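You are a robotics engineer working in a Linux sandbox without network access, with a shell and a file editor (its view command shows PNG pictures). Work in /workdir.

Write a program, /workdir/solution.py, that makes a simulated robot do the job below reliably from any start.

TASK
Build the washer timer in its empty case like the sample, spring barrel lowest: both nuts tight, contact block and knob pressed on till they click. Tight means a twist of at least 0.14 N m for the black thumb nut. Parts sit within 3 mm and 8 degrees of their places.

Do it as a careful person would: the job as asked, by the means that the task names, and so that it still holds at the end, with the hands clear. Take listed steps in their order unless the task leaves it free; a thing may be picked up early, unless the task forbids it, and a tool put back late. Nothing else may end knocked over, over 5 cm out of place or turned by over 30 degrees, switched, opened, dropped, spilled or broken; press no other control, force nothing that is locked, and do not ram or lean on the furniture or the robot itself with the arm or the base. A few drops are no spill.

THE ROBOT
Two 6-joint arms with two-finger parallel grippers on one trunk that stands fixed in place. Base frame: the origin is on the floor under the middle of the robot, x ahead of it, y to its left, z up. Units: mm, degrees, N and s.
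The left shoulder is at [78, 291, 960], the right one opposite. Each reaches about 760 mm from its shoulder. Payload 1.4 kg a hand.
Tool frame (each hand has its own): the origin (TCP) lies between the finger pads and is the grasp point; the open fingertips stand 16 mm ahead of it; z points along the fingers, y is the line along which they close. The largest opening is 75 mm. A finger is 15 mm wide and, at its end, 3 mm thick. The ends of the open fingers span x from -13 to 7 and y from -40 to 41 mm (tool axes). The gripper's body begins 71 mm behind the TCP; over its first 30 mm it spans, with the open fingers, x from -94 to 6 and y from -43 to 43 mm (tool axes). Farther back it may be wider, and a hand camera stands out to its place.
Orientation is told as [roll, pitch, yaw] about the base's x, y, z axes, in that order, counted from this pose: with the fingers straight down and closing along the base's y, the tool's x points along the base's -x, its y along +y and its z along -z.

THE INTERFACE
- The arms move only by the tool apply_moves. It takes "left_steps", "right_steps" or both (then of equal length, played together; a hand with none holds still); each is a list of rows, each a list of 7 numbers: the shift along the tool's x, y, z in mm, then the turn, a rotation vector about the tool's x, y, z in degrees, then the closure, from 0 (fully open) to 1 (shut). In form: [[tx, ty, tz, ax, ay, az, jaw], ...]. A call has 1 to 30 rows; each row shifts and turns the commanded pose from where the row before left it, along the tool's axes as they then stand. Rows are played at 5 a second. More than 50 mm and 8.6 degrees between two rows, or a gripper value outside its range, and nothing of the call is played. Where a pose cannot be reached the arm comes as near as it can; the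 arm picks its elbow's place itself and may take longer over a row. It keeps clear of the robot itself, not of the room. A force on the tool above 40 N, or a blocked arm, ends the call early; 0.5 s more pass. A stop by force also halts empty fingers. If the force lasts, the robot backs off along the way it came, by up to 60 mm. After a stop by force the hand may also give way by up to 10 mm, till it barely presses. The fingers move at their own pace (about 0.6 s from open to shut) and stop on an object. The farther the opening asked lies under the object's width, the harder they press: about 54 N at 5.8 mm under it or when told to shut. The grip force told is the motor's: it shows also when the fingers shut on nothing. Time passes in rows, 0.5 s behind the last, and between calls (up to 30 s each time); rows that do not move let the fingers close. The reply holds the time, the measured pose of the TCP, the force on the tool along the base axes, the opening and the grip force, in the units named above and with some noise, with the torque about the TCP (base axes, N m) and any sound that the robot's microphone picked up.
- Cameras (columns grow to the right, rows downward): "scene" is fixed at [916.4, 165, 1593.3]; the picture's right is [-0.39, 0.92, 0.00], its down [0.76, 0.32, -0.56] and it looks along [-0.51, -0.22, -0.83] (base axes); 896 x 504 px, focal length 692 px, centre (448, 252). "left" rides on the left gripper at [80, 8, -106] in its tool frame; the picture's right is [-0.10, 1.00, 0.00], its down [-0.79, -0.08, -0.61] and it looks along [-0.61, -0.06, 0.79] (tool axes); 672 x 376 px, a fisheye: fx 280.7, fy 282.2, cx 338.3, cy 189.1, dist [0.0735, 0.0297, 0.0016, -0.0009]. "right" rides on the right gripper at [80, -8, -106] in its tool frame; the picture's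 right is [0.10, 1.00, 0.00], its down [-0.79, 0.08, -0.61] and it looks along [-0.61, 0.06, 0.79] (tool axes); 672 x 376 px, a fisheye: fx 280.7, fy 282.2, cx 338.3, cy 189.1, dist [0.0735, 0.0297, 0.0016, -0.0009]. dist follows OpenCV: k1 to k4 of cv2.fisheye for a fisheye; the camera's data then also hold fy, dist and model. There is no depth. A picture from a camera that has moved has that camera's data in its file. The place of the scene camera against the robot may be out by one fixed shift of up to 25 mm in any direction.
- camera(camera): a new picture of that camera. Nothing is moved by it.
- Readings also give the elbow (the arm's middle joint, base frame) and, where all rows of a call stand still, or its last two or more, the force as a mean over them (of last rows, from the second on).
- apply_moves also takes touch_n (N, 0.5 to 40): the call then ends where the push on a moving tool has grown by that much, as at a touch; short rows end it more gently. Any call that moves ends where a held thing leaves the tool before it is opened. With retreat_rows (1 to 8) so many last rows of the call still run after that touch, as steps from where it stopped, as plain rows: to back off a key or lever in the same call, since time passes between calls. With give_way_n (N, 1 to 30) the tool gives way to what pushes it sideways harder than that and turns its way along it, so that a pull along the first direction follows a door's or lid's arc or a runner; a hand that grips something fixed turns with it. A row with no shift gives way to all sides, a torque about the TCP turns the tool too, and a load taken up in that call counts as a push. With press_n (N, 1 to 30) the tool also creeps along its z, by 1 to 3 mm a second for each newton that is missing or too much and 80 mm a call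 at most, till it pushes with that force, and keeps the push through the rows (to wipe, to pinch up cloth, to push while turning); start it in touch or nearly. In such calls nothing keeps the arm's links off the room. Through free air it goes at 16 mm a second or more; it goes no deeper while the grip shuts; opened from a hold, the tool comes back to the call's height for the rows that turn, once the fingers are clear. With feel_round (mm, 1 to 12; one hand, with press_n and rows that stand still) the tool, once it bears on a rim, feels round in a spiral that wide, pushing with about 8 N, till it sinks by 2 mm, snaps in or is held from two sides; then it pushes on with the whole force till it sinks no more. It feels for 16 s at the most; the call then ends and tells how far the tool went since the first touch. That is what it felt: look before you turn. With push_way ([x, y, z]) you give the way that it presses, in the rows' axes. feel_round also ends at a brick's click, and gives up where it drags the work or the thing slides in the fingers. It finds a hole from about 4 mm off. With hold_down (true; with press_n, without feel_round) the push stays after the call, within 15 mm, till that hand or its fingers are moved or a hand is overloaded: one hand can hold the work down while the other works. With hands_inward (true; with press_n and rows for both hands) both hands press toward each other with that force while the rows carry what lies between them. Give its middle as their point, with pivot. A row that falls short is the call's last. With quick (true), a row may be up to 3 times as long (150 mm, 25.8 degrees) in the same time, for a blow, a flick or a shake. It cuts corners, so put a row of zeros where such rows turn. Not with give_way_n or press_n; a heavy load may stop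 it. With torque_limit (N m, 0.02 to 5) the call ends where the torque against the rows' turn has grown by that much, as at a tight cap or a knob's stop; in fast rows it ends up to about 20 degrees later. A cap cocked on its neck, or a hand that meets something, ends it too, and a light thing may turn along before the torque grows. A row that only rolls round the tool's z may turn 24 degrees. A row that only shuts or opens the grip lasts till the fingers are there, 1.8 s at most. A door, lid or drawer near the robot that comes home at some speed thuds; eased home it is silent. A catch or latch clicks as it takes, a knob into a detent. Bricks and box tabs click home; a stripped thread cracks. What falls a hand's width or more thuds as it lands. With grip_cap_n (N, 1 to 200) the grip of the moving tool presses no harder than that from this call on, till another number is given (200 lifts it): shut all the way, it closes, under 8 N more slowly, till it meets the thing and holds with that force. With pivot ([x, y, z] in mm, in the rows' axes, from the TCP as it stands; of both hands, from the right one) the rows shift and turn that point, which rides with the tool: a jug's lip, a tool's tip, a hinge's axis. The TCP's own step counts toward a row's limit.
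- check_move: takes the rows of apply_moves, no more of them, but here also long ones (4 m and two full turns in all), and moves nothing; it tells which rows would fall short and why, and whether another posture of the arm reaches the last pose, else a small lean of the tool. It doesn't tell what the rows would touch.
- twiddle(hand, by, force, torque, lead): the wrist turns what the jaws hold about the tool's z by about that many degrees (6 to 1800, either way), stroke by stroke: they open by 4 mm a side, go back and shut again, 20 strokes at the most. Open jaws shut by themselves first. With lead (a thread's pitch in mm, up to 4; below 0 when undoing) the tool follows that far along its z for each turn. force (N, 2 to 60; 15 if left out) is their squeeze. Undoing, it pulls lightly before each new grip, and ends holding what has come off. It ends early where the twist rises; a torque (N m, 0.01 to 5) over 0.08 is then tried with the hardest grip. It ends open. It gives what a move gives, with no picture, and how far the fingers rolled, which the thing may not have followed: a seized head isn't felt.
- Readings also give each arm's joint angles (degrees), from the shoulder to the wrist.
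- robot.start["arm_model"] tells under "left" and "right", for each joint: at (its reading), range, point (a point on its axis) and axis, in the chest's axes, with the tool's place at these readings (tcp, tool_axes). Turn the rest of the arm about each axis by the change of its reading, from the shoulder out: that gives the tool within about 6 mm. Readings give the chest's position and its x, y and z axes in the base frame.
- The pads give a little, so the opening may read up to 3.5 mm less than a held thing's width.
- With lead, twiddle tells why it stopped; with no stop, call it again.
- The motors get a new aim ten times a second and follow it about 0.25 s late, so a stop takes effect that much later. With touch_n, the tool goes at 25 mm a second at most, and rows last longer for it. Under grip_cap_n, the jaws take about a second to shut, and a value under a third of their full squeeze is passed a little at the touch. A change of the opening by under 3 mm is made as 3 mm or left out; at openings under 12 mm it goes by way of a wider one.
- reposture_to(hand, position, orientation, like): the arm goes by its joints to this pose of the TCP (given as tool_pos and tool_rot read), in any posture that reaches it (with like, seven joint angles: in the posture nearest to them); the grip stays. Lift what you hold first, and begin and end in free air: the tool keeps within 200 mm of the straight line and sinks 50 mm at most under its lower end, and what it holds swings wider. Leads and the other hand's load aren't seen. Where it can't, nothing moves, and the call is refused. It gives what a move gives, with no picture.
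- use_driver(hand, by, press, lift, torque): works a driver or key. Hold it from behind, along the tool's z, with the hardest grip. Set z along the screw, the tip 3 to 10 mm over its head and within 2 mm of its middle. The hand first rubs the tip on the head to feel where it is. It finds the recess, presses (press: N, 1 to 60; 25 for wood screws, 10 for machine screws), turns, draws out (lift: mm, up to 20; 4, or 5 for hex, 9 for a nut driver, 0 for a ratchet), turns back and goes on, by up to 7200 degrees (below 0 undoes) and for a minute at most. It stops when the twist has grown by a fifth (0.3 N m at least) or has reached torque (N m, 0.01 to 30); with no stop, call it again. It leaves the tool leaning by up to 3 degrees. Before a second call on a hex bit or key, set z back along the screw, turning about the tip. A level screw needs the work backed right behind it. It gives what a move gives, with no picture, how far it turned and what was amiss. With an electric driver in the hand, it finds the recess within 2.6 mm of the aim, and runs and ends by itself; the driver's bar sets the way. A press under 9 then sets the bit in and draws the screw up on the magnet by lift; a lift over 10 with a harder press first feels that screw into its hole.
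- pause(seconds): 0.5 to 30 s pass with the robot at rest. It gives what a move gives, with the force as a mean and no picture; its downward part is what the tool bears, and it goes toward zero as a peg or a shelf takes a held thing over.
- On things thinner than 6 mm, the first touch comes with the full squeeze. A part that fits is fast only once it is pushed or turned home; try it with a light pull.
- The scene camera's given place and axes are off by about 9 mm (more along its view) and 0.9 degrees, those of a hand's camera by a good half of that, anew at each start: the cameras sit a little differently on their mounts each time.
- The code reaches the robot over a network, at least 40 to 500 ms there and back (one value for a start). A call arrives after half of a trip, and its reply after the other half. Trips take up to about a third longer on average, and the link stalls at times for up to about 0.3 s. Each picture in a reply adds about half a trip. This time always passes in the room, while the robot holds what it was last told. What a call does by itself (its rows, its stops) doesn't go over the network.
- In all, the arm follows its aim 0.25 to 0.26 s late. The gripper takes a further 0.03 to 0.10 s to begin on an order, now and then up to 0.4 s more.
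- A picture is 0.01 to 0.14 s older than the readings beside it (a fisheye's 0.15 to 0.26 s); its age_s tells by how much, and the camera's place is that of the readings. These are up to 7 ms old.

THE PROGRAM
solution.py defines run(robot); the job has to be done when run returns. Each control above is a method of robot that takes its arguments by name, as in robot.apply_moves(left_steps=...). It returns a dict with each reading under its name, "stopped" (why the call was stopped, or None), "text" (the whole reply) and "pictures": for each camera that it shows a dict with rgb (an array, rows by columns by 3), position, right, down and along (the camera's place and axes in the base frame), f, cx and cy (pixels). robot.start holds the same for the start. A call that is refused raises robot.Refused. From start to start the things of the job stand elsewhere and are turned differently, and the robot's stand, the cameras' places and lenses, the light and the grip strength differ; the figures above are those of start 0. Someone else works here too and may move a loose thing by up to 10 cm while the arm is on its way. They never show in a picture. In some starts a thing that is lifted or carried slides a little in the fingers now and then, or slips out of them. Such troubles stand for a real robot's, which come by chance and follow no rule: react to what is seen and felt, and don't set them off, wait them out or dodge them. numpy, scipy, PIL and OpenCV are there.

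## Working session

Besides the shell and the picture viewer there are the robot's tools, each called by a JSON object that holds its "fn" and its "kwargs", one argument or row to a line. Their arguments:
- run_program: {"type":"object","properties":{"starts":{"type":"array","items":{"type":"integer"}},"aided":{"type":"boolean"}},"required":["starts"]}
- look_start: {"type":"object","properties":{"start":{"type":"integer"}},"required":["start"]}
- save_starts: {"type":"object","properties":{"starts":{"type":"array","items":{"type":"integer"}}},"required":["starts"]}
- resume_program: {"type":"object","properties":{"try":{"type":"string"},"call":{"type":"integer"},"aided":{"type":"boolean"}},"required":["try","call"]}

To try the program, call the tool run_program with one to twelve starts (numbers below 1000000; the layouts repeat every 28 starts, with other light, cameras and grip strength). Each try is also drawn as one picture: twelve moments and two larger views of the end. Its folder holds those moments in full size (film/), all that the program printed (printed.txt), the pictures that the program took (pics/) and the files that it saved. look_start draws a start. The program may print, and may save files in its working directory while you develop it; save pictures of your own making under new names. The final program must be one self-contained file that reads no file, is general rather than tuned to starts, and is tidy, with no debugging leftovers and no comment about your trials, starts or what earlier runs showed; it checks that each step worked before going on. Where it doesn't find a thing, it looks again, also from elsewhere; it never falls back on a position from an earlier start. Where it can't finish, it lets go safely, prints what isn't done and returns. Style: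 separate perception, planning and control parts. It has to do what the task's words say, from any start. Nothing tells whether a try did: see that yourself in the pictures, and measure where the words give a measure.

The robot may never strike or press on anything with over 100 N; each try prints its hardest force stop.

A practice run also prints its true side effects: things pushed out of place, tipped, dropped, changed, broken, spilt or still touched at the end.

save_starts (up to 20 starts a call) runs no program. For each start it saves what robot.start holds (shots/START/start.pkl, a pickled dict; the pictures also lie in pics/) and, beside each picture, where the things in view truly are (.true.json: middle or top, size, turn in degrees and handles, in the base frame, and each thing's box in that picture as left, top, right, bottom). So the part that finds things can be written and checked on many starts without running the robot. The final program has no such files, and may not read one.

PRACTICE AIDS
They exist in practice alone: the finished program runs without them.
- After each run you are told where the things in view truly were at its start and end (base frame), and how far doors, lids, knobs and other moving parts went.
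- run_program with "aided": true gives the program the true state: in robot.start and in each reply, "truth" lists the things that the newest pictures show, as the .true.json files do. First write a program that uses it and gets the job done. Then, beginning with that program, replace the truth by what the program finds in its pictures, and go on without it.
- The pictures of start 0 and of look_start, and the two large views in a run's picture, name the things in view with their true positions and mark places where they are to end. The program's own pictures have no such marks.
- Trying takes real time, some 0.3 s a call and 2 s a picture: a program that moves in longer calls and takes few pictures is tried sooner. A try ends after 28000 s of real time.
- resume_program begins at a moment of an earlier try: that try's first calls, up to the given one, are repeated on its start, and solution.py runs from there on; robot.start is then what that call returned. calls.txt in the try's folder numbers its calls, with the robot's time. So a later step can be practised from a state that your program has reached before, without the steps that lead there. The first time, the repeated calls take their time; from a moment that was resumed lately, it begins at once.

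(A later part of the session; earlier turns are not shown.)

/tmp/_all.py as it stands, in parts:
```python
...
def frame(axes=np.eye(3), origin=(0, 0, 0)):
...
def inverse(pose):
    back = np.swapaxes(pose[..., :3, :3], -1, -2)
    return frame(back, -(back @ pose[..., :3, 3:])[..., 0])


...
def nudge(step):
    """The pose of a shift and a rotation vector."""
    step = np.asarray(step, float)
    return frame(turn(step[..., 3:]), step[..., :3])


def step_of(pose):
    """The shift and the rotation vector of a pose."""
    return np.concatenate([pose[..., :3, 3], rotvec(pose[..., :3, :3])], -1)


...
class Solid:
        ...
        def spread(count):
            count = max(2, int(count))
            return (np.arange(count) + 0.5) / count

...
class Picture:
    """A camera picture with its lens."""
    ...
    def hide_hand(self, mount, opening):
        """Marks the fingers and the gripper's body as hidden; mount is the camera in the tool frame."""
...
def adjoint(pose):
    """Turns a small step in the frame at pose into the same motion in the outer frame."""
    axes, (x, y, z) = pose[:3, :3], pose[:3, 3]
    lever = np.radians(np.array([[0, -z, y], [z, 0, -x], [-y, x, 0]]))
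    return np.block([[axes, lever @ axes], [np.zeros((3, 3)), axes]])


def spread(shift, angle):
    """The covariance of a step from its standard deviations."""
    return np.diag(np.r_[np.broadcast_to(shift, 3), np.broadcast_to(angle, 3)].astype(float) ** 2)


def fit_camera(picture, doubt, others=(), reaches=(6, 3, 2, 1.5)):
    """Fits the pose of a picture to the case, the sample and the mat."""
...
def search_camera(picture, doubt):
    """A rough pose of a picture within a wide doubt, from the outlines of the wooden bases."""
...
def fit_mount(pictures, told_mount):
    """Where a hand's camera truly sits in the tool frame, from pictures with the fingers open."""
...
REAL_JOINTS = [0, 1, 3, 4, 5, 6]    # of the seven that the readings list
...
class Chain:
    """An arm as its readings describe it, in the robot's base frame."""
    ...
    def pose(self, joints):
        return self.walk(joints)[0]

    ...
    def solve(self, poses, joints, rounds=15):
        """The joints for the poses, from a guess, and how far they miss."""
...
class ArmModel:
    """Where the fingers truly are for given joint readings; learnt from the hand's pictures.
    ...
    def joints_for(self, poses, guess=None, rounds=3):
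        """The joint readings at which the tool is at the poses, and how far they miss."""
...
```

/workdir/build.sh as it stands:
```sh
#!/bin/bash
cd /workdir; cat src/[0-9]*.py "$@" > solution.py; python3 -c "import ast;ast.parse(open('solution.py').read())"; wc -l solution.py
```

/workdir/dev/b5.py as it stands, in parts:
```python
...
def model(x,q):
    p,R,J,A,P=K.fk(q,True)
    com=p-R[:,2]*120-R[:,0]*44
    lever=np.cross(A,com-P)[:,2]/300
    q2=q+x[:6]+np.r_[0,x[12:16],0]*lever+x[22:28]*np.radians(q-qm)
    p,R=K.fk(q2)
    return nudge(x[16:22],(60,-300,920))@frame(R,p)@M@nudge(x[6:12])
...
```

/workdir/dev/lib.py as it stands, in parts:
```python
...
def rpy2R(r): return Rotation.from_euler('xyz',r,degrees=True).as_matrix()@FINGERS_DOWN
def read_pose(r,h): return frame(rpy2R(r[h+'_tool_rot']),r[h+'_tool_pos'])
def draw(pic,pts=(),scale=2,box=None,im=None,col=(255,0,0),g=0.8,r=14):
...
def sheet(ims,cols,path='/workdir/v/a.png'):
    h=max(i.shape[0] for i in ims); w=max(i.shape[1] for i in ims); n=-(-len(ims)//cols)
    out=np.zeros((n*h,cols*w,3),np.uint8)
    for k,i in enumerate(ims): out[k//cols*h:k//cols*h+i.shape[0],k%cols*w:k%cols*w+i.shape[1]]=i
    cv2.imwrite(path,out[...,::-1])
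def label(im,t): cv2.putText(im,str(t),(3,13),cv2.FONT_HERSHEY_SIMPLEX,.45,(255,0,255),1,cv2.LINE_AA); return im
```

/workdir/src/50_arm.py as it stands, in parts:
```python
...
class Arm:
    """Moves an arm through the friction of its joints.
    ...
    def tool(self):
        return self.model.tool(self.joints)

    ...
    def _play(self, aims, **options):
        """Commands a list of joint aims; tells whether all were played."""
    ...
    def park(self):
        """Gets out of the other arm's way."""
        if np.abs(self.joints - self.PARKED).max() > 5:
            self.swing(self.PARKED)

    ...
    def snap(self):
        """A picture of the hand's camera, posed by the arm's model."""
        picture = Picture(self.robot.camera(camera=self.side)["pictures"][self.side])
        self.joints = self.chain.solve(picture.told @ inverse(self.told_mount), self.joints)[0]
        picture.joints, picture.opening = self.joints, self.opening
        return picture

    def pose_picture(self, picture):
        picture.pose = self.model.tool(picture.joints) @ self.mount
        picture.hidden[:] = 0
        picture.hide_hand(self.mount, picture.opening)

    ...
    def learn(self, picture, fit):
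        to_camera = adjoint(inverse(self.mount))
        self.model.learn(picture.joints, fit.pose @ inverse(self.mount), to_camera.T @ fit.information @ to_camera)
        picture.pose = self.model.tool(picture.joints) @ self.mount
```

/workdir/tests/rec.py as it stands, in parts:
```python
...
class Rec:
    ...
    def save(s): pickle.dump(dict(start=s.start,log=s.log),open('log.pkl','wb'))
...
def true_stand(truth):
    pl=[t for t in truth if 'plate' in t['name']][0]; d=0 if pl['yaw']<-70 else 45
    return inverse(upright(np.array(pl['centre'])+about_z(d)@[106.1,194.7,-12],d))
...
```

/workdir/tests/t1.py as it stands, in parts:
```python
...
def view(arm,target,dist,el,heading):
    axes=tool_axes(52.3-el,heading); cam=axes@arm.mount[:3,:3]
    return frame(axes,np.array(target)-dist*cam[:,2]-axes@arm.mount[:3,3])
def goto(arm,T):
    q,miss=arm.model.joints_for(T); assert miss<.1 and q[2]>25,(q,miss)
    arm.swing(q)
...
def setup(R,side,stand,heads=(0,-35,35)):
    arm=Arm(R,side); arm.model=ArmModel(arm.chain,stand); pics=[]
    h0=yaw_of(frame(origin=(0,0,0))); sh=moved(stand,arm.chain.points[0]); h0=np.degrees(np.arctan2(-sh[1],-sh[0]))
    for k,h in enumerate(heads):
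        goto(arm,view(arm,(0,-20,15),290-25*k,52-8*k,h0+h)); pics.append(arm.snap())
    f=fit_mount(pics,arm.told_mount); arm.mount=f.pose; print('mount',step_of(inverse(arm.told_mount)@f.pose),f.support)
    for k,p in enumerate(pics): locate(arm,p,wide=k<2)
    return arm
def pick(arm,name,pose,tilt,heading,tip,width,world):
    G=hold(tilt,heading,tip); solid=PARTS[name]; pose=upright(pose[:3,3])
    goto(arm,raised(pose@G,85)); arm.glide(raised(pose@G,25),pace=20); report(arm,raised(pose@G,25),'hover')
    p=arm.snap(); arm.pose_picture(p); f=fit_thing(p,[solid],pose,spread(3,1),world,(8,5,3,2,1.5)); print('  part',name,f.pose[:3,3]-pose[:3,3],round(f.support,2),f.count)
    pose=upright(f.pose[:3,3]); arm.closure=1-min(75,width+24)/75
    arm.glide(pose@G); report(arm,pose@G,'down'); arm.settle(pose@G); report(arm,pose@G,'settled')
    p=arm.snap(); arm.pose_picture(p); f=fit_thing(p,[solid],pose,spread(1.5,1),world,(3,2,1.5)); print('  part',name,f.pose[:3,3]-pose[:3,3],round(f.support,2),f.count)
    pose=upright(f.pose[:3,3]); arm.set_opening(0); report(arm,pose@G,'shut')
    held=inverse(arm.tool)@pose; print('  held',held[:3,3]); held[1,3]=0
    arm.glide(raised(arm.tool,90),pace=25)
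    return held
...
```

```bash
cd /workdir; cat >> dev/lib.py <<'EOF'
def load(run):
    L=pickle.load(open(f'/workdir/runs/{run}/log.pkl','rb'))
    for n,kw,r,ps in L['log']:
        for p in ps.values(): p['enc']=p['rgb']
    return L
def picture_of(p): return Picture({**p,'rgb':cv2.imdecode(p['enc'],1)})
EOF
cat > /tmp/t.py <<'EOF'
import sys; sys.path.insert(0,'/workdir/dev')
from lib import *
L=load('008_start8'); h='right'
ch=Chain(L['start']['arm_model'][h],np.array([0,0,960.])); T=None; qp=None
for i,(n,kw,r,p) in enumerate(L['log']):
    if n=='reposture_to' and kw['hand']==h: T=frame(rpy2R(kw['orientation']),kw['position'])
    elif h+'_steps' in kw:
        for row in kw[h+'_steps']: T=T@nudge(row[:6])
    else: continue
    q=ch.solve(read_pose(r,h),np.array(r[h+'_joint angles'])[REAL_JOINTS])[0]; qc=ch.solve(T,q)[0]
    if qp is not None and i>9: print(i+1,len(kw.get(h+'_steps',[])),'dq',q-qp,'lag',qc-q,'q',q.round() if np.abs(q-qp).max()>5 else '')
    qp=q
ims=[label(draw(picture_of(p['right']),scale=1.2,box=(130,0,530,300)),i+1) for i,(n,kw,r,p) in enumerate(L['log']) if 'right' in p][3:]
sheet(ims,3)
EOF
python3 /tmp/t.py
```

```text
11 7 dq [ -0.19   6.28   4.53 -10.77   0.22  -0.59] lag [-0.44  1.43  0.52 -0.59  0.48 -1.02] q [56. 45. 89. 39. 89.  3.]
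13 6 dq [ 0.03  3.36 -0.13 -2.65 -0.32  0.13] lag [-0.48  1.67 -1.32 -1.42 -0.82  0.05] q 
14 4 dq [-0.09 -0.07  0.15 -0.15  0.02 -0.69] lag [-0.49  1.94  0.74 -1.75  0.62 -0.64] q 
15 4 dq [-0.05  0.02 -0.   -0.03 -0.07  0.25] lag [-0.48  2.17  0.84 -2.2   0.75  0.51] q 
16 3 dq [ 0.01 -0.    0.03 -0.03  0.01  0.1 ] lag [-0.48  2.4   0.9  -2.65  0.85  0.59] q 
17 3 dq [-0.01  0.08 -0.12  0.14 -0.01 -0.01] lag [-0.47  2.56  1.09 -3.25  0.95  0.69] q 
19 1 dq [-0.02  0.02  0.01 -0.25 -0.14  0.37] lag [-0.44  2.54  1.09 -2.99  1.1   0.32] q 
20 7 dq [-0.25 -7.34 -6.95 14.81  0.04 -0.25] lag [-0.34 -2.07 -1.26  0.91 -0.71 -0.4 ] q [56. 41. 82. 51. 88.  3.]
21 17 dq [-49.26 -17.4   25.31  -3.72  -7.91 -61.44] lag [-0.39 -1.7   0.84 -0.66 -0.89 -0.58] q [  6.  23. 107.  47.  80. -58.]
22 4 dq [-0.01  1.65  2.2  -2.92 -0.22 -0.05] lag [-0.38  1.45  0.29 -0.69 -0.84 -0.64] q 
24 4 dq [-0.11 -1.17  0.17  0.28 -0.03 -0.01] lag [-0.54 -1.23  0.26  1.17 -0.92 -0.84] q 
25 4 dq [-0.16  1.29 -0.41  0.51  0.01 -0.55] lag [-0.51  1.11 -1.34  0.88 -1.   -0.47] q 
26 4 dq [-0.06 -0.72  0.13 -1.13 -0.16  0.56] lag [-0.45 -1.57  0.52 -0.89 -0.9   0.43] q 
27 4 dq [ 0.11  0.13  0.07  1.19  0.24 -0.46] lag [ 0.22  1.23  0.55  0.88  0.63 -0.41] q 
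28 4 dq [-0.16 -0.29  0.24 -0.9  -0.37  0.14] lag [-0.42 -1.43  0.35 -0.81 -0.78  0.65] q 
29 6 dq [ 0.25  0.98  0.4  -1.13  0.3   0.22] lag [ 0.15  1.65  0.76 -1.29  0.66  0.5 ] q 
30 7 dq [-0.21  0.77  0.95 -1.74 -0.04  0.58] lag [-0.3   6.62  2.97 -8.43 -0.86 -1.1 ] q 
32 1 dq [-0.    5.81  2.53 -6.23  0.03 -0.57] lag [-0.3   0.81  0.44 -2.2  -0.89 -0.53] q [  6.  32. 114.  35.  80. -58.]
33 8 dq [-0.06 -7.87 -4.76 12.71 -0.05  0.02] lag [-0.45 -1.32 -1.33  0.86 -0.84 -0.5 ] q [  6.  24. 109.  48.  80. -58.]
34 5 dq [-0.05 -4.59 -6.46 11.05  0.   -0.05] lag [-0.43 -1.23 -1.23  0.78 -0.84 -0.43] q [  6.  19. 102.  59.  80. -58.]
36 17 dq [ 17.9  -10.14  23.18 -21.36   8.3   60.97] lag [ 0.57 -1.26  0.83 -0.83  1.04  0.94] q [ 24.   9. 126.  37.  88.   3.]
37 7 dq [  0.55   9.6    6.15 -14.44   0.63   0.85] lag [ 0.37  0.89  0.68 -0.89  0.66  0.46] q [ 24.  19. 132.  23.  89.   3.]
39 5 dq [-0.1   4.01  1.47 -5.89 -0.18 -0.01] lag [-0.32  0.93  0.89 -1.21 -0.97 -0.79] q [ 24.  23. 133.  17.  89.   3.]
40 4 dq [ 0.18 -0.34  0.19 -0.25 -0.13 -0.42] lag [ 0.3  -1.23  0.85 -1.22 -0.94 -0.63] q 
41 4 dq [-0.27  0.14  0.67 -0.82 -0.08  0.13] lag [-0.22  1.18  0.19 -0.47 -0.87  0.43] q 
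42 4 dq [ 0.32  0.02 -0.31  0.71  0.26 -0.18] lag [ 0.23  1.27 -1.42  1.08  0.49 -0.5 ] q 
43 4 dq [-0.3   0.23 -0.55  0.39 -0.39  0.1 ] lag [-0.18  1.13 -1.16  0.72 -0.8   0.55] q 
45 1 dq [ 0.01  0.04 -0.06  0.02 -0.1   0.01] lag [-0.19  1.09 -1.1   0.7  -0.7   0.54] q 
46 7 dq [ -0.17 -14.68  -7.86  22.25  -0.13  -0.37] lag [-0.19 -0.93 -1.08  0.63 -0.74 -0.3 ] q [ 24.   8. 125.  39.  88.   3.]
47 10 dq [-28.99  15.38 -19.35   4.18   0.06  -2.77] lag [-0.35  1.73 -1.93  1.27 -0.95 -0.52] q [ -5.  24. 106.  44.  88.  -0.]
48 6 dq [-0.07  6.35  4.17 -9.91 -0.34 -0.37] lag [-0.37  1.46  0.42 -0.69 -0.77 -0.26] q [ -5.  30. 110.  34.  88.  -0.]
50 4 dq [-0.15  0.71 -0.04 -0.38 -0.17  0.24] lag [-0.44  1.33  0.42 -0.83 -0.69  0.52] q 
51 4 dq [-0.11 -0.   -0.84 -0.05  0.18 -0.1 ] lag [-0.41 -1.11 -0.87 -0.89  0.6  -0.38] q 
52 4 dq [ 0.23 -0.05  0.65 -0.3  -0.21 -0.07] lag [ 0.   -1.18  0.82 -0.67 -0.62 -0.32] q 
53 4 dq [-0.31 -0.03  0.34  0.09  0.21  0.09] lag [-0.4  -1.24  0.59  1.24  0.58  0.51] q 
54 4 dq [ 0.13 -0.   -0.32  0.43 -0.21 -0.07] lag [ 0.04 -1.29 -1.08  0.91 -0.55 -0.33] q 
55 6 dq [-0.18  1.11  0.6  -1.91  0.2   0.02] lag [-0.28  1.36  0.85 -1.16  0.57  0.54] q 
56 4 dq [ 0.14  0.95  0.59 -1.64 -0.18  0.14] lag [ 0.06  1.37  0.67 -0.88 -0.47  0.4 ] q 
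58 1 dq [ 0.06 -0.1   0.13 -0.14 -0.57  0.26] lag [ 0.    1.47  0.54 -0.74  0.11  0.15] q 
59 5 dq [-0.08 -3.04 -1.6   4.84 -0.01 -0.08] lag [-0.37 -1.45 -1.07  0.89  0.11 -0.27] q 
60 4 dq [ 0.61 -0.33 -1.04  2.72 -3.26  0.52] lag [-1.08 -6.44 -4.83  8.48  3.92 -0.89] q 
```

View /workdir/v/a.png

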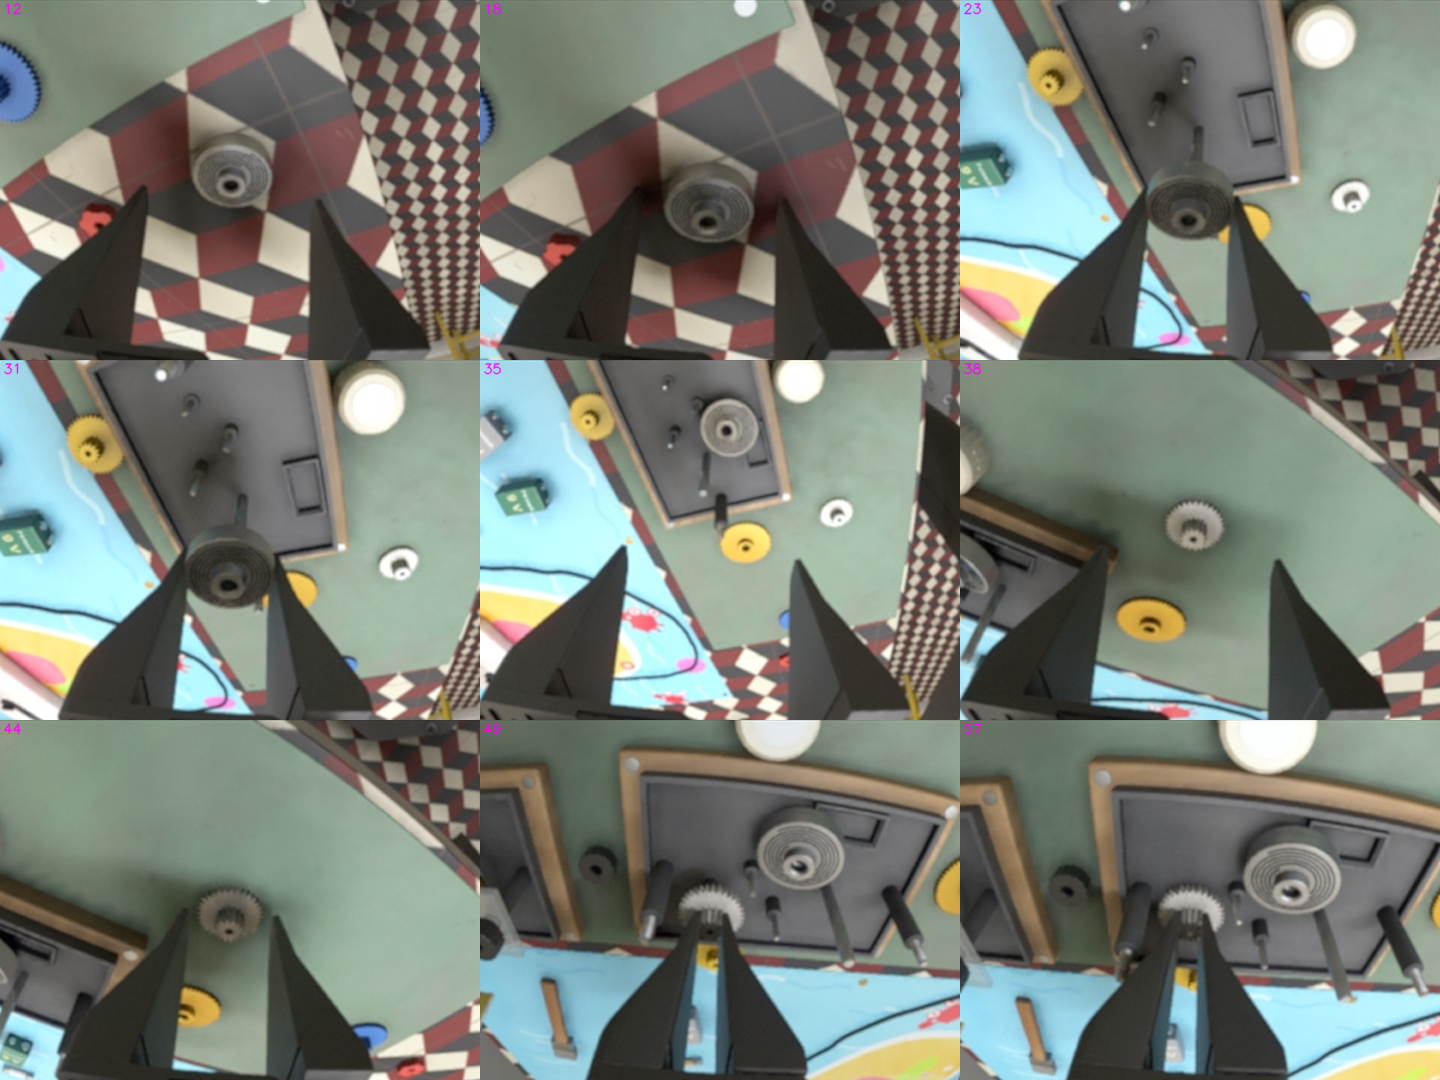

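```bash
cd /workdir
python3 - <<'EOF'
s=open('tests/t1.py').read()
open('tests/common.py','w').write(s[:s.index('def pick(')])
EOF
cat > tests/t2.py <<'EOF'
def run(robot):
    R=Rec(robot); truth=list(R.truth); stand=true_stand(truth); out=[]
    try:
        Arm(R,'left').park(); arm=setup(R,'right',stand,heads=(0,-20))
        goto(arm,view(arm,(0,-10,15),200,42,0)); L=Arm.LAG; S=np.array([1,1,1,-1,1,1.])
        def cmd(d,n,tag,rest=0,pic=False):
            q0=arm.joints.copy(); aims=np.linspace(arm.aim,arm.aim+d,n+1)[1:]; arm._play(np.vstack([aims]+[aims[-1:]]*rest))
            print(tag,n,'dq',(arm.joints-q0)*S,'lag',(arm.aim-arm.joints)*S)
            if pic: p=arm.snap(); arm.pose_picture(p); f=fit_camera(p,spread(3,1)); print('   true-model',step_of(inverse(arm.tool)@f.pose@inverse(arm.mount)),round(f.support,2))
        cmd(S*L*3,8,'pre',pic=True)
        for sg in (-1,1):
            for k in range(11): cmd(sg*S*L*.25,1,'A',pic=k in (5,10))
        sg=-1
        for n in (1,2,4,8,16):
            for _ in range(2): cmd(sg*S*(2*L+.2),n,'B',rest=1); sg=-sg
        for d in (.05,.05,.1,.1,.2,.2,.4):
            cmd(S*d,1,'C')
        for d in (.1,.2,.4,.8):
            cmd(S*d,4,'C')
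        for n in (3,3,8,8,16,16): cmd(sg*S*(2*L+4),n,'D',rest=1); sg=-sg
        for j in range(6): cmd(-np.eye(6)[j]*S*(2*L+.2),2,'E',pic=True)
    finally: R.save()
EOF
./build.sh tests/rec.py tests/common.py tests/t2.py; python3 dev/fake.py 8 2>&1 | tail -2
```

```text
932 solution.py
E 2 dq [ 0.02  0.01  0.   -0.    0.05 -0.18] lag [-0.47 -1.51 -1.   -0.85 -0.75 -0.82]
   true-model [ 0. -0.  0.  0. -0.  0.] 0.0
```

{"fn": "run_program", "kwargs": {
  "starts": [17],
  "aided": true
}}

```text
start 17: the program ran to its end; ended at 88 s after 75 calls; force stops 1, the hardest at 40 N; side effects: none; picture: runs/009_start17/film.png
truly, at the start (base frame, mm): spring barrel middle [388.0, -156.0, 746.0], turned 52.0 degrees; white gear middle [453.0, 14.0, 745.0], turned 160.0 degrees; yellow gear middle [488.0, 306.0, 742.0], turned 91.0 degrees; blue gear middle [403.0, 106.0, 745.0], turned -22.0 degrees; brass gear middle [514.0, 66.0, 743.0], turned 90.0 degrees; switch cam middle [366.0, 193.0, 742.0], turned 38.0 degrees; timer top plate middle [386.0, -285.0, 750.0], turned -90.0 degrees; contact block middle [558.0, 171.0, 744.0], turned -121.0 degrees; black thumb nut middle [399.0, -75.0, 744.0], turned 106.0 degrees; black thumb nut middle [386.0, -2.0, 744.0], turned 87.0 degrees; timer knob middle [447.0, 251.0, 744.0], turned 129.0 degrees; soldering gun plug middle [618.0, 525.0, 773.0], turned -99.0 degrees; block battery middle [658.0, -140.0, 744.0], turned 100.0 degrees; block battery middle [659.0, -80.0, 744.0], turned 80.0 degrees; power strip switch middle [650.0, 520.0, 765.0], turned to 12.0 degrees (shut -12.0, open 12.0)
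truly, at the end (base frame, mm): spring barrel middle [388.0, -156.0, 746.0], turned 52.0 degrees; white gear middle [453.0, 14.0, 745.0], turned 160.0 degrees; yellow gear middle [488.0, 306.0, 742.0], turned 91.0 degrees; blue gear middle [403.0, 106.0, 745.0], turned -22.0 degrees; brass gear middle [514.0, 66.0, 743.0], turned 90.0 degrees; switch cam middle [366.0, 193.0, 742.0], turned 38.0 degrees; timer top plate middle [386.0, -285.0, 750.0], turned -90.0 degrees; contact block middle [558.0, 171.0, 744.0], turned -121.0 degrees; black thumb nut middle [399.0, -75.0, 744.0], turned 106.0 degrees; black thumb nut middle [386.0, -2.0, 744.0], turned 87.0 degrees; timer knob middle [447.0, 251.0, 744.0], turned 129.0 degrees; block battery middle [659.0, -80.0, 744.0], turned 80.0 degrees; block battery middle [658.0, -140.0, 744.0], turned 100.0 degrees; cartridge fuse middle [748.0, -141.0, 741.0], turned -70.0 degrees; dusting brush middle [689.0, -268.0, 741.0], turned -10.0 degrees; fan cord middle [723.0, 113.0, 742.0]
truly, parts that move: power strip switch turns from -12 (shut) to 12 (open) degrees: 12 at the start, 12 to 12 on the way, 12 at the end
8]
B 8 dq [-0.38 -0.1  -0.04 -0.06 -0.33 -0.19] lag [-0.28 -1.17 -0.86 -0.53 -0.35 -0.53]
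B 8 dq [0.35 0.01 0.25 0.24 0.24 0.16] lag [0.47 2.02 1.09 1.13 1.01 1.11]
B 16 dq [-0.35 -0.05 -0.41 -0.57 -0.2  -0.15] lag [-0.28 -1.14 -0.7  -0.2  -0.38 -0.54]
B 16 dq [0.38 0.05 0.41 0.57 0.2  0.18] lag [0.44 2.02 1.09 1.13 1.01 1.08]
C 1 dq [-0. -0. -0. -0. -0.  0.] lag [0.49 2.07 1.14 1.18 1.06 1.13]
C 1 dq [ 0.01  0.01 -0.02 -0.01  0.    0.01] lag [0.53 2.11 1.21 1.24 1.11 1.17]
C 1 dq [ 0.01 -0.02  0.03  0.02  0.    0.01] lag [0.62 2.22 1.28 1.33 1.21 1.27]
C 1 dq [ 0.03 -0.06  0.12  0.15  0.05  0.03] lag [0.69 2.38 1.25 1.27 1.26 1.34]
C 1 dq [ 0.03  0.03 -0.05 -0.09  0.1   0.14] lag [0.86 2.55 1.5  1.56 1.36 1.4 ]
C 1 dq [ 0.06  0.06 -0.08 -0.08  0.09  0.07] lag [0.99 2.7  1.79 1.84 1.47 1.54]
C 1 dq [ 0.37 -0.14  0.18  0.12  0.81  0.37] lag [1.03 3.23 2.01 2.12 1.06 1.57]
C 4 dq [ 0. -0.  0.  0.  0.  0.] lag [1.13 3.33 2.11 2.22 1.16 1.67]
C 4 dq [ 0.09 -0.25  0.5   0.49  0.17  0.17] lag [1.24 3.78 1.81 1.93 1.19 1.7 ]
C 4 dq [ 0.2   0.01 -0.05 -0.11  0.47  0.31] lag [1.45 4.17 2.26 2.45 1.11 1.79]
C 4 dq [ 0.71 -0.13  0.15 -0.07  1.58  0.66] lag [1.54 5.1  2.91 3.32 0.33 1.93]
D 3 dq [-2.95  0.02 -1.49 -1.49 -4.4  -2.71] lag [-0.42 -1.92 -1.6  -0.89 -0.67 -0.96]
D 3 dq [1.85 0.41 0.54 1.01 2.02 0.96] lag [2.64 4.67 3.86 3.8  2.7  3.68]
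D 8 dq [-4.76 -3.1  -7.56 -6.43 -6.12 -4.53] lag [2.49 0.78 5.42 4.53 3.43 2.61]
D 8 dq [4.3  1.64 7.28 6.04 4.83 3.68] lag [3.09 6.14 4.14 4.19 4.   4.54]
D 16 dq [-4.24 -1.51 -7.17 -5.89 -4.67 -3.81] lag [2.43 0.65 5.31 4.38 3.27 2.75]
D 16 dq [4.18 1.5  7.14 6.15 4.57 3.54] lag [3.15 6.14 4.17 3.93 4.1  4.81]
E 2 dq [-0.32  0.44 -0.05 -0.04  0.15  0.31] lag [2.37 5.7  4.22 3.96 3.96 4.5 ]
   true-model [ 1.31  2.71  0.13 -0.18 -0.19 -0.16] 0.75
E 2 dq [-0.1  -0.09 -0.02  0.04 -0.03  0.12] lag [2.45 2.56 4.27 3.95 3.97 4.29]
   true-model [ 1.96  2.69  0.82 -0.08 -0.09 -0.21] 0.76
E 2 dq [-0.03 -0.08 -1.32  0.13 -0.06 -0.06] lag [2.44 2.66 3.36 3.81 3.99 4.3 ]
   true-model [ 2.28  2.53  1.   -0.03 -0.02 -0.17] 0.73
E 2 dq [-0.02 -0.05 -0.03 -0.82 -0.04 -0.02] lag [2.45 2.61 3.57 2.89 4.   4.25]
   true-model [ 0.33  3.52  1.12 -0.27 -0.48 -0.15] 0.74
E 2 dq [-0.06 -0.02 -0.1  -0.59 -0.6  -0.02] lag [2.52 2.59 3.66 3.55 2.99 4.27]
   true-model [ 1.48  1.53  1.17  0.29 -0.29 -0.24] 0.76
E 2 dq [-0.05 -0.11  0.16  0.15 -0.15 -0.46] lag [2.52 2.67 3.6  3.49 3.12 2.87]
   true-model [ 1.81  2.18  1.    0.1  -0.12  0.07] 0.73
```

```bash
cd /workdir; cat runs/009_start17/printed.txt | cut -c1-330 | sed 's/  */ /g'
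```

```text
mount [-5.38 1.09 1.16 0.02 0.12 0.24] 0.7878787878787878
 cam fit 0.8 1092 innov [-0.94 3.93 0.81 1.81 -2.31 -2.47]
 cam fit 0.75 1081 innov [-0.29 -3.22 0.07 0.15 0.37 -0.18]
pre 8 dq [0.81 2.98 0.15 1.2 1.39 2.02] lag [0.77 2.88 1.18 1.41 1.35 1.36]
 true-model [-0.56 0.89 -1.34 -0.24 -0.19 0.1 ] 0.72
A 1 dq [0.11 0.44 0.53 0.52 0.09 0.13] lag [0.5 1.91 0.3 0.45 0.96 0.87]
A 1 dq [-0.02 -0. -0.02 -0.03 0.01 0.08] lag [0.41 1.53 0.06 0.27 0.77 0.59]
A 1 dq [ 0. -0.01 -0.01 -0.01 -0.01 -0.09] lag [ 0.29 1.17 -0.18 0.06 0.61 0.49]
A 1 dq [-0.06 0. -0.05 -0.06 0. 0.04] lag [ 0.24 0.79 -0.38 -0.09 0.43 0.25]
A 1 dq [ 0.03 -0.04 0.04 0.01 -0.01 -0.07] lag [ 0.09 0.46 -0.67 -0.32 0.26 0.12]
A 1 dq [-0.15 0.03 -0.28 -0.34 -0.05 0.05] lag [ 0.13 0.05 -0.63 -0.19 0.13 -0.14]
 true-model [ 1.21 1.61 0.69 -0.07 -0.26 0.04] 0.73
A 1 dq [-0.02 -0.09 0.08 0.05 -0.03 -0.1 ] lag [ 0.03 -0.28 -0.89 -0.37 -0.03 -0.23]
A 1 dq [-0.09 -0.03 -0.23 -0.13 -0.03 0. ] lag [ 0. -0.63 -0.9 -0.45 -0.18 -0.43]
A 1 dq [ 0.01 -0.04 -0.18 -0.22 0. 0.01] lag [-0.12 -0.96 -0.97 -0.44 -0.35 -0.64]
A 1 dq [-0.08 -0.07 0.06 0.04 -0.08 0.01] lag [-0.14 -1.27 -1.27 -0.69 -0.44 -0.85]
A 1 dq [-0.02 0.04 -0.57 -0.36 -0.08 -0.43] lag [-0.23 -1.68 -0.96 -0.54 -0.54 -0.62]
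 true-model [ 2.23 2.12 1.33 0.16 -0.14 -0.02] 0.76
A 1 dq [-0.01 -0.03 0. -0. -0.01 -0.07] lag [-0.13 -1.31 -0.64 -0.27 -0.37 -0.43]
A 1 dq [ 0. 0.01 0.01 0.02 0. -0. ] lag [-0.01 -0.94 -0.4 -0.07 -0.19 -0.23]
A 1 dq [ 0.09 0.05 -0.09 -0.09 0.09 -0. ] lag [ 0. -0.62 -0.06 0.23 -0.1 -0.02]
A 1 dq [ 0.06 -0.03 0.07 0.13 0.06 0.06] lag [ 0.05 -0.21 0.12 0.32 0.02 0.12]
A 1 dq [ 0.07 0.07 -0.09 -0.11 -0.05 -0.03] lag [0.1 0.1 0.46 0.64 0.25 0.35]
A 1 dq [ 0.1 -0.08 0.16 0.11 0.15 0.1 ] lag [0.11 0.55 0.55 0.74 0.27 0.45]
 true-model [ 0.57 0.95 0.46 -0.04 -0.2 0.11] 0.74
A 1 dq [ 0.06 -0.11 0.49 0.43 0.04 -0.06] lag [0.2 0.93 0.42 0.58 0.46 0.72]
A 1 dq [-0.01 0.07 0.09 0.21 -0.08 0.08] lag [0.32 1.23 0.58 0.58 0.71 0.84]
A 1 dq [ 0.06 0.04 -0.02 -0.04 0.09 0.06] lag [0.38 1.57 0.85 0.83 0.79 0.98]
A 1 dq [0.01 0.02 0.03 0.05 0.01 0.11] lag [0.48 1.92 1.07 1. 0.96 1.07]
A 1 dq [ 0.17 0.35 0.07 -0.01 0.12 0.2 ] lag [0.42 1.95 1.25 1.22 1.01 1.07]
 true-model [-0.77 0.62 -0.91 -0.26 -0.3 0.19] 0.73
B 1 dq [-0.37 -0.14 -0.18 -0.48 -0.24 -0.1 ] lag [-0.34 -1.18 -0.71 -0.15 -0.35 -0.7 ]
B 1 dq [0.32 0.05 0.32 0.57 0.25 0.11] lag [0.44 1.97 1.18 1.18 1. 0.99]
B 2 dq [-0.37 -0.07 -0.15 -0.19 -0.23 -0.07] lag [-0.29 -1.16 -0.88 -0.53 -0.37 -0.74]
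B 2 dq [ 0.38 0.17 -0.08 -0.08 0.27 0.09] lag [0.43 1.87 1.41 1.45 0.97 0.97]
B 4 dq [-0.38 -0.16 0.04 0.05 -0.27 -0.2 ] lag [-0.29 -1.17 -0.84 -0.5 -0.36 -0.64]
B 4 dq [0.37 0.1 0.06 0.09 0.32 0.08] lag [0.44 1.93 1.3 1.31 0.93 1.08]
B 8 dq [-0.38 -0.1 -0.04 -0.06 -0.33 -0.19] lag [-0.28 -1.17 -0.86 -0.53 -0.35 -0.53]
B 8 dq [0.35 0.01 0.25 0.24 0.24 0.16] lag [0.47 2.02 1.09 1.13 1.01 1.11]
B 16 dq [-0.35 -0.05 -0.41 -0.57 -0.2 -0.15] lag [-0.28 -1.14 -0.7 -0.2 -0.38 -0.54]
B 16 dq [0.38 0.05 0.41 0.57 0.2 0.18] lag [0.44 2.02 1.09 1.13 1.01 1.08]
C 1 dq [-0. -0. -0. -0. -0. 0.] lag [0.49 2.07 1.14 1.18 1.06 1.13]
C 1 dq [ 0.01 0.01 -0.02 -0.01 0. 0.01] lag [0.53 2.11 1.21 1.24 1.11 1.17]
C 1 dq [ 0.01 -0.02 0.03 0.02 0. 0.01] lag [0.62 2.22 1.28 1.33 1.21 1.27]
C 1 dq [ 0.03 -0.06 0.12 0.15 0.05 0.03] lag [0.69 2.38 1.25 1.27 1.26 1.34]
C 1 dq [ 0.03 0.03 -0.05 -0.09 0.1 0.14] lag [0.86 2.55 1.5 1.56 1.36 1.4 ]
C 1 dq [ 0.06 0.06 -0.08 -0.08 0.09 0.07] lag [0.99 2.7 1.79 1.84 1.47 1.54]
C 1 dq [ 0.37 -0.14 0.18 0.12 0.81 0.37] lag [1.03 3.23 2.01 2.12 1.06 1.57]
C 4 dq [ 0. -0. 0. 0. 0. 0.] lag [1.13 3.33 2.11 2.22 1.16 1.67]
C 4 dq [ 0.09 -0.25 0.5 0.49 0.17 0.17] lag [1.24 3.78 1.81 1.93 1.19 1.7 ]
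C 4 dq [ 0.2 0.01 -0.05 -0.11 0.47 0.31] lag [1.45 4.17 2.26 2.45 1.11 1.79]
C 4 dq [ 0.71 -0.13 0.15 -0.07 1.58 0.66] lag [1.54 5.1 2.91 3.32 0.33 1.93]
D 3 dq [-2.95 0.02 -1.49 -1.49 -4.4 -2.71] lag [-0.42 -1.92 -1.6 -0.89 -0.67 -0.96]
D 3 dq [1.85 0.41 0.54 1.01 2.02 0.96] lag [2.64 4.67 3.86 3.8 2.7 3.68]
D 8 dq [-4.76 -3.1 -7.56 -6.43 -6.12 -4.53] lag [2.49 0.78 5.42 4.53 3.43 2.61]
D 8 dq [4.3 1.64 7.28 6.04 4.83 3.68] lag [3.09 6.14 4.14 4.19 4. 4.54]
D 16 dq [-4.24 -1.51 -7.17 -5.89 -4.67 -3.81] lag [2.43 0.65 5.31 4.38 3.27 2.75]
D 16 dq [4.18 1.5 7.14 6.15 4.57 3.54] lag [3.15 6.14 4.17 3.93 4.1 4.81]
E 2 dq [-0.32 0.44 -0.05 -0.04 0.15 0.31] lag [2.37 5.7 4.22 3.96 3.96 4.5 ]
 true-model [ 1.31 2.71 0.13 -0.18 -0.19 -0.16] 0.75
E 2 dq [-0.1 -0.09 -0.02 0.04 -0.03 0.12] lag [2.45 2.56 4.27 3.95 3.97 4.29]
 true-model [ 1.96 2.69 0.82 -0.08 -0.09 -0.21] 0.76
E 2 dq [-0.03 -0.08 -1.32 0.13 -0.06 -0.06] lag [2.44 2.66 3.36 3.81 3.99 4.3 ]
 true-model [ 2.28 2.53 1. -0.03 -0.02 -0.17] 0.73
E 2 dq [-0.02 -0.05 -0.03 -0.82 -0.04 -0.02] lag [2.45 2.61 3.57 2.89 4. 4.25]
 true-model [ 0.33 3.52 1.12 -0.27 -0.48 -0.15] 0.74
E 2 dq [-0.06 -0.02 -0.1 -0.59 -0.6 -0.02] lag [2.52 2.59 3.66 3.55 2.99 4.27]
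 true-model [ 1.48 1.53 1.17 0.29 -0.29 -0.24] 0.76
E 2 dq [-0.05 -0.11 0.16 0.15 -0.15 -0.46] lag [2.52 2.67 3.6 3.49 3.12 2.87]
 true-model [ 1.81 2.18 1. 0.1 -0.12 0.07] 0.73
```

```bash
cd /workdir; cat > /tmp/t.py <<'EOF'
import sys; sys.path.insert(0,'/workdir/dev')
from lib import *
exec(open('tests/rec.py').read())
L=pickle.load(open('runs/005_start17/log.pkl','rb')); h='right'
stand=true_stand(L['start']['truth'])
ch=Chain(L['start']['arm_model'][h],np.array([0,0,960.])); M=inverse(read_pose(L['start'],h))@Picture(L['start']['pictures'][h]).told
m=ArmModel(ch,stand); P=[]; qc=None
for e in L['log']:
    if e['kind']=='move': qc=e.get('qc')
    elif e['kind']=='pic' and e['c']==h:
        p=Picture(e['p']); p.listed=np.array(e['r'][h+'_joint angles'])[REAL_JOINTS]; p.joints=ch.solve(p.told@inverse(M),p.listed)[0]; p.qc=qc; P.append(p)
mount=fit_mount(P,M).pose
print(e['p']['position'],e['p']['right'])
ref=None
for k,p in enumerate(P):
    p.pose=m.tool(p.joints)@mount; p.hide_hand(mount,75)
    if k<2: p.pose=search_camera(p,spread(15,3))
    f=fit_camera(p,spread(5,2),reaches=(8,5,3,2,1.5,1.5)); A=adjoint(inverse(mount))
    T=f.pose@inverse(mount)
    if k<4: m.learn(p.joints,T,A.T@f.information@A)
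    if k>=4:
        qt=m.joints_for(T,p.joints)[0]
        print(k,round(f.support,2),'q',p.joints,'lag',p.qc-p.joints,'true-read',qt-p.joints)
EOF
python3 /tmp/t.py | sed 's/  */ /g'
```

```text
Traceback (most recent call last):
  File "/tmp/t.py", line 13, in <module>
    print(e['p']['position'],e['p']['right'])
          ~^^^^^
KeyError: 'p'
```

```bash
cd /workdir; sed -i "s/^print(e\['p'\].*/print(L['start']['pictures'][h]['position'],L['start']['pictures'][h]['right'])/" /tmp/t.py; python3 /tmp/t.py | sed 's/  */ /g'
```

```text
[ 230.1 -130.6 1087.1] [-0.11 0.99 0.01]
4 0.79 q [26.52 65.99 29.98 82.06 91.02 0.89] lag [ 0.43 -0.13 1.11 -0.82 0.79 0.89] true-read [-0.13 1.46 -2.72 1.59 -0.17 -0.07]
5 0.78 q [27.1 65.93 30.14 81.75 91.77 1.49] lag [ 0.45 -0.67 1.55 -1.11 0.64 0.9 ] true-read [-0.07 1.46 -2.65 1.45 -0.14 -0.19]
6 0.76 q [27.8 65.89 30.16 81.54 92.54 2.28] lag [ 0.35 -1.23 2.13 -1.5 0.47 0.71] true-read [ 0.08 1.99 -3.5 1.95 0.02 -0.19]
7 0.76 q [27.57 65.78 30.41 81.43 92.44 2.26] lag [-0.03 -0.52 1.29 -0.79 -0.03 0.12] true-read [ 0.31 2.12 -3.78 2.05 0.14 -0.1 ]
8 0.75 q [27.43 65.83 30.36 81.47 92.38 2.17] lag [-0.48 0.03 0.74 -0.23 -0.58 -0.38] true-read [ 0.43 1.99 -3.56 1.92 0.19 -0.01]
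9 0.77 q [26.55 66.07 29.94 81.74 91.85 1.73] lag [-0.2 0.39 0.55 0.11 -0.65 -0.54] true-read [ 0.6 1.12 -1.99 1.01 0.26 0.14]
10 0.77 q [26.08 66.67 28.84 82.74 91.29 1.5 ] lag [-0.33 0.39 1.05 -0.29 -0.69 -0.91] true-read [ 0.58 0.74 -1.39 0.74 0.26 0.04]
11 0.79 q [25.48 66.7 28.84 82.9 90.82 0.78] lag [-0.34 0.96 0.45 0.15 -0.81 -0.8 ] true-read [ 0.5 0.7 -1.43 0.66 0.13 0.13]
12 0.78 q [24.88 67.04 28.53 83.37 90.03 0.14] lag [-0.33 1.22 0.16 0.28 -0.63 -0.75] true-read [ 0.49 0.52 -1.36 0.55 0.16 0.13]
13 0.79 q [24.48 68.02 27.52 84.3 89.6 -0.53] lag [-0.54 0.84 0.57 -0.05 -0.79 -0.69] true-read [ 0.32 -0.03 -0.4 0.19 0.01 0.13]
14 0.79 q [23.73 68.74 26.63 85.23 89.03 -0.95] lag [-0.38 0.72 0.86 -0.39 -0.83 -0.86] true-read [ 0.4 -0.25 0.18 -0.11 0.02 0.19]
15 0.77 q [23.2 69.56 25.57 86.16 88.3 -1.66] lag [-0.46 0.5 1.33 -0.72 -0.69 -0.75] true-read [ 0.37 -0.57 0.24 -0.49 0.01 0.26]
16 0.75 q [22.61 69.34 25.86 85.86 87.76 -2.19] lag [-0.46 1.32 0.43 0.18 -0.76 -0.83] true-read [ 0.27 -0.4 0.31 -0.21 -0.03 0.29]
17 0.73 q [22.78 69.51 26.01 86.06 87.75 -2.26] lag [-0.03 0.55 0.88 -0.61 -0.15 -0.15] true-read [-0.01 -0.65 0.83 -0.46 -0.26 0.05]
18 0.72 q [22.92 70.61 23.2 87.32 87.85 -2.21] lag [ 0.43 -1.15 4.3 -2.47 0.36 0.4 ] true-read [-0.12 -1.42 2.49 -1.4 -0.34 0. ]
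19 0.78 q [23.58 69.35 25.8 85.82 88.2 -1.88] lag [ 0.37 -0.49 2.3 -1.58 0.61 0.67] true-read [-0.23 0.32 -0.96 0.56 -0.42 -0.12]
20 0.76 q [24.15 68.54 28.19 84.24 88.54 -1.41] lag [ 0.4 -0.29 0.5 -0.59 0.87 0.8 ] true-read [-0.28 0.22 -0.65 0.45 -0.3 -0.15]
21 0.76 q [24.64 68.95 27.35 84.68 89.29 -0.76] lag [ 0.5 -1.3 1.94 -1.64 0.71 0.75] true-read [-0.13 -0.18 0.25 -0.05 -0.26 -0.05]
22 0.75 q [25.22 68.5 28.17 84.17 89.65 -0.49] lag [ 0.52 -1.44 1.72 -1.72 0.95 1.08] true-read [-0.16 0.19 -0.37 0.27 -0.21 -0.11]
23 0.76 q [26.03 67.94 29.21 82.86 90.57 0.49] lag [ 0.32 -1.48 1.28 -1.01 0.63 0.69] true-read [-0.06 1.29 -2.32 1.37 -0.13 -0.09]
```

```bash
cd /workdir
cat > tests/t2.py <<'EOF'
def run(robot):
    R=Rec(robot); truth=list(R.truth); stand=true_stand(truth); out=[]
    try:
        Arm(R,'left').park(); arm=setup(R,'right',stand,heads=(0,-20))
        goto(arm,view(arm,(0,-40,15),265,50,0)); L=Arm.LAG; S=np.array([1,-1,1,1,1,1.])
        def cmd(d,n,tag,rest=0):
            aims=np.linspace(arm.aim,arm.aim+d,n+1)[1:]; arm._play(np.vstack([aims]+[aims[-1:]]*rest))
            listed=np.array(arm.reply['right_joint angles'])[REAL_JOINTS]; q0=arm.joints
            p=arm.snap(); arm.pose_picture(p); f=fit_camera(p,spread(3,1),reaches=(5,3,2,1.5,1.5))
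            qt=arm.model.joints_for(f.pose@inverse(arm.mount),arm.joints)[0]; out.append((tag,n,arm.aim,q0,arm.joints,listed,qt,f.support,arm.reply['right_force'],arm.reply['right_wrist_torque']))
        cmd(S*L*2.5,8,'pre')
        for sg in (-1,1):
            for k in range(10): cmd(sg*S*L*.35,1,'A')
        sg=-1
        for n in (1,3,10):
            for _ in range(2): cmd(sg*S*(2*L+.5),n,'B',rest=1); sg=-sg
        for d in (.1,.1,.2,.2,.4): cmd(S*d,1,'C')
        for d in (.1,.2,.4): cmd(S*d,4,'C')
        for n in (3,3,12,12): cmd(sg*S*(2*L+2.5),n,'D',rest=1); sg=-sg
    finally: R.save(); pickle.dump(out,open('out.pkl','wb'))
EOF
./build.sh tests/rec.py tests/common.py tests/t2.py; python3 dev/fake.py 8 2>&1 | tail -2
cat > /tmp/t.py <<'EOF'
import pickle,numpy as np,sys
np.set_printoptions(suppress=True,precision=2,linewidth=200,floatmode='fixed',sign=' ')
o=pickle.load(open(sys.argv[1],'rb')); S=np.array([1,-1,1,1,1,1.]); print(o[0][3],np.std([x[3]-x[4] for x in o],0),np.std([x[5]-x[4] for x in o],0))
f=lambda v:' '.join(f'{x:5.2f}' for x in v*S)
for k,(tag,n,aim,q0,q,listed,qt,sup,F,Tq) in enumerate(o):
    print(tag,n,'lag',f(aim-q),'| dread',f(q-o[max(k-1,0)][4]),'| true-read',f(qt-q))
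EOF
```

```text
930 solution.py
  cam fit 0.0 1019 innov [0. 0. 0. 0. 0. 0.]
  cam fit 0.0 1074 innov [ 0. -0.  0.  0.  0. -0.]
```

{"fn": "run_program", "kwargs": {
  "starts": [24],
  "aided": true
}}

```text
start 24: the program ran to its end; ended at 94 s after 86 calls; force stops 0; side effects: none; picture: runs/010_start24/film.png
truly, at the start (base frame, mm): spring barrel middle [435.0, 53.0, 743.0], turned 65.0 degrees; white gear middle [297.0, -190.0, 745.0], turned -118.0 degrees; yellow gear middle [263.0, -47.0, 745.0], turned -164.0 degrees; blue gear middle [390.0, -50.0, 745.0], turned 107.0 degrees; brass gear middle [463.0, -127.0, 743.0], turned -47.0 degrees; switch cam middle [356.0, -172.0, 742.0], turned -7.0 degrees; timer top plate middle [286.0, -485.0, 750.0], turned -90.0 degrees; contact block middle [361.0, -120.0, 744.0], turned 146.0 degrees; black thumb nut middle [400.0, -189.0, 744.0], turned 95.0 degrees; black thumb nut middle [272.0, -270.0, 744.0], turned 160.0 degrees; timer knob middle [296.0, 79.0, 744.0], turned 89.0 degrees; block battery middle [559.0, -280.0, 744.0], turned 80.0 degrees; block battery middle [559.0, -340.0, 744.0], turned 100.0 degrees; fan cord middle [623.0, -87.0, 742.0]; cartridge fuse middle [648.0, -280.0, 741.0], turned -90.0 degrees; cartridge fuse middle [648.0, -341.0, 741.0], turned -70.0 degrees
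truly, at the end (base frame, mm): spring barrel middle [435.0, 53.0, 743.0], turned 65.0 degrees; white gear middle [297.0, -190.0, 745.0], turned -118.0 degrees; yellow gear middle [263.0, -47.0, 745.0], turned -164.0 degrees; blue gear middle [390.0, -50.0, 745.0], turned 107.0 degrees; brass gear middle [463.0, -127.0, 743.0], turned -47.0 degrees; switch cam middle [356.0, -172.0, 742.0], turned -7.0 degrees; timer top plate middle [286.0, -485.0, 750.0], turned -90.0 degrees; contact block middle [361.0, -120.0, 744.0], turned 146.0 degrees; black thumb nut middle [400.0, -189.0, 744.0], turned 95.0 degrees; black thumb nut middle [272.0, -270.0, 744.0], turned 160.0 degrees; timer knob middle [296.0, 79.0, 744.0], turned 89.0 degrees; block battery middle [559.0, -340.0, 744.0], turned 100.0 degrees; block battery middle [559.0, -280.0, 744.0], turned 80.0 degrees; dusting brush middle [589.0, -468.0, 741.0], turned -10.0 degrees; cartridge fuse middle [648.0, -280.0, 741.0], turned -90.0 degrees; fan cord middle [623.0, -87.0, 742.0]
mount [ 0.81  0.37 -2.38 -0.22  0.05 -0.01] 0.7988572166394036
  cam fit 0.83 1116 innov [-0.24  1.8   0.27  0.29  0.51 -0.79]
  cam fit 0.76 1036 innov [-1.   -3.03  0.8   0.4   0.16  0.22]
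```

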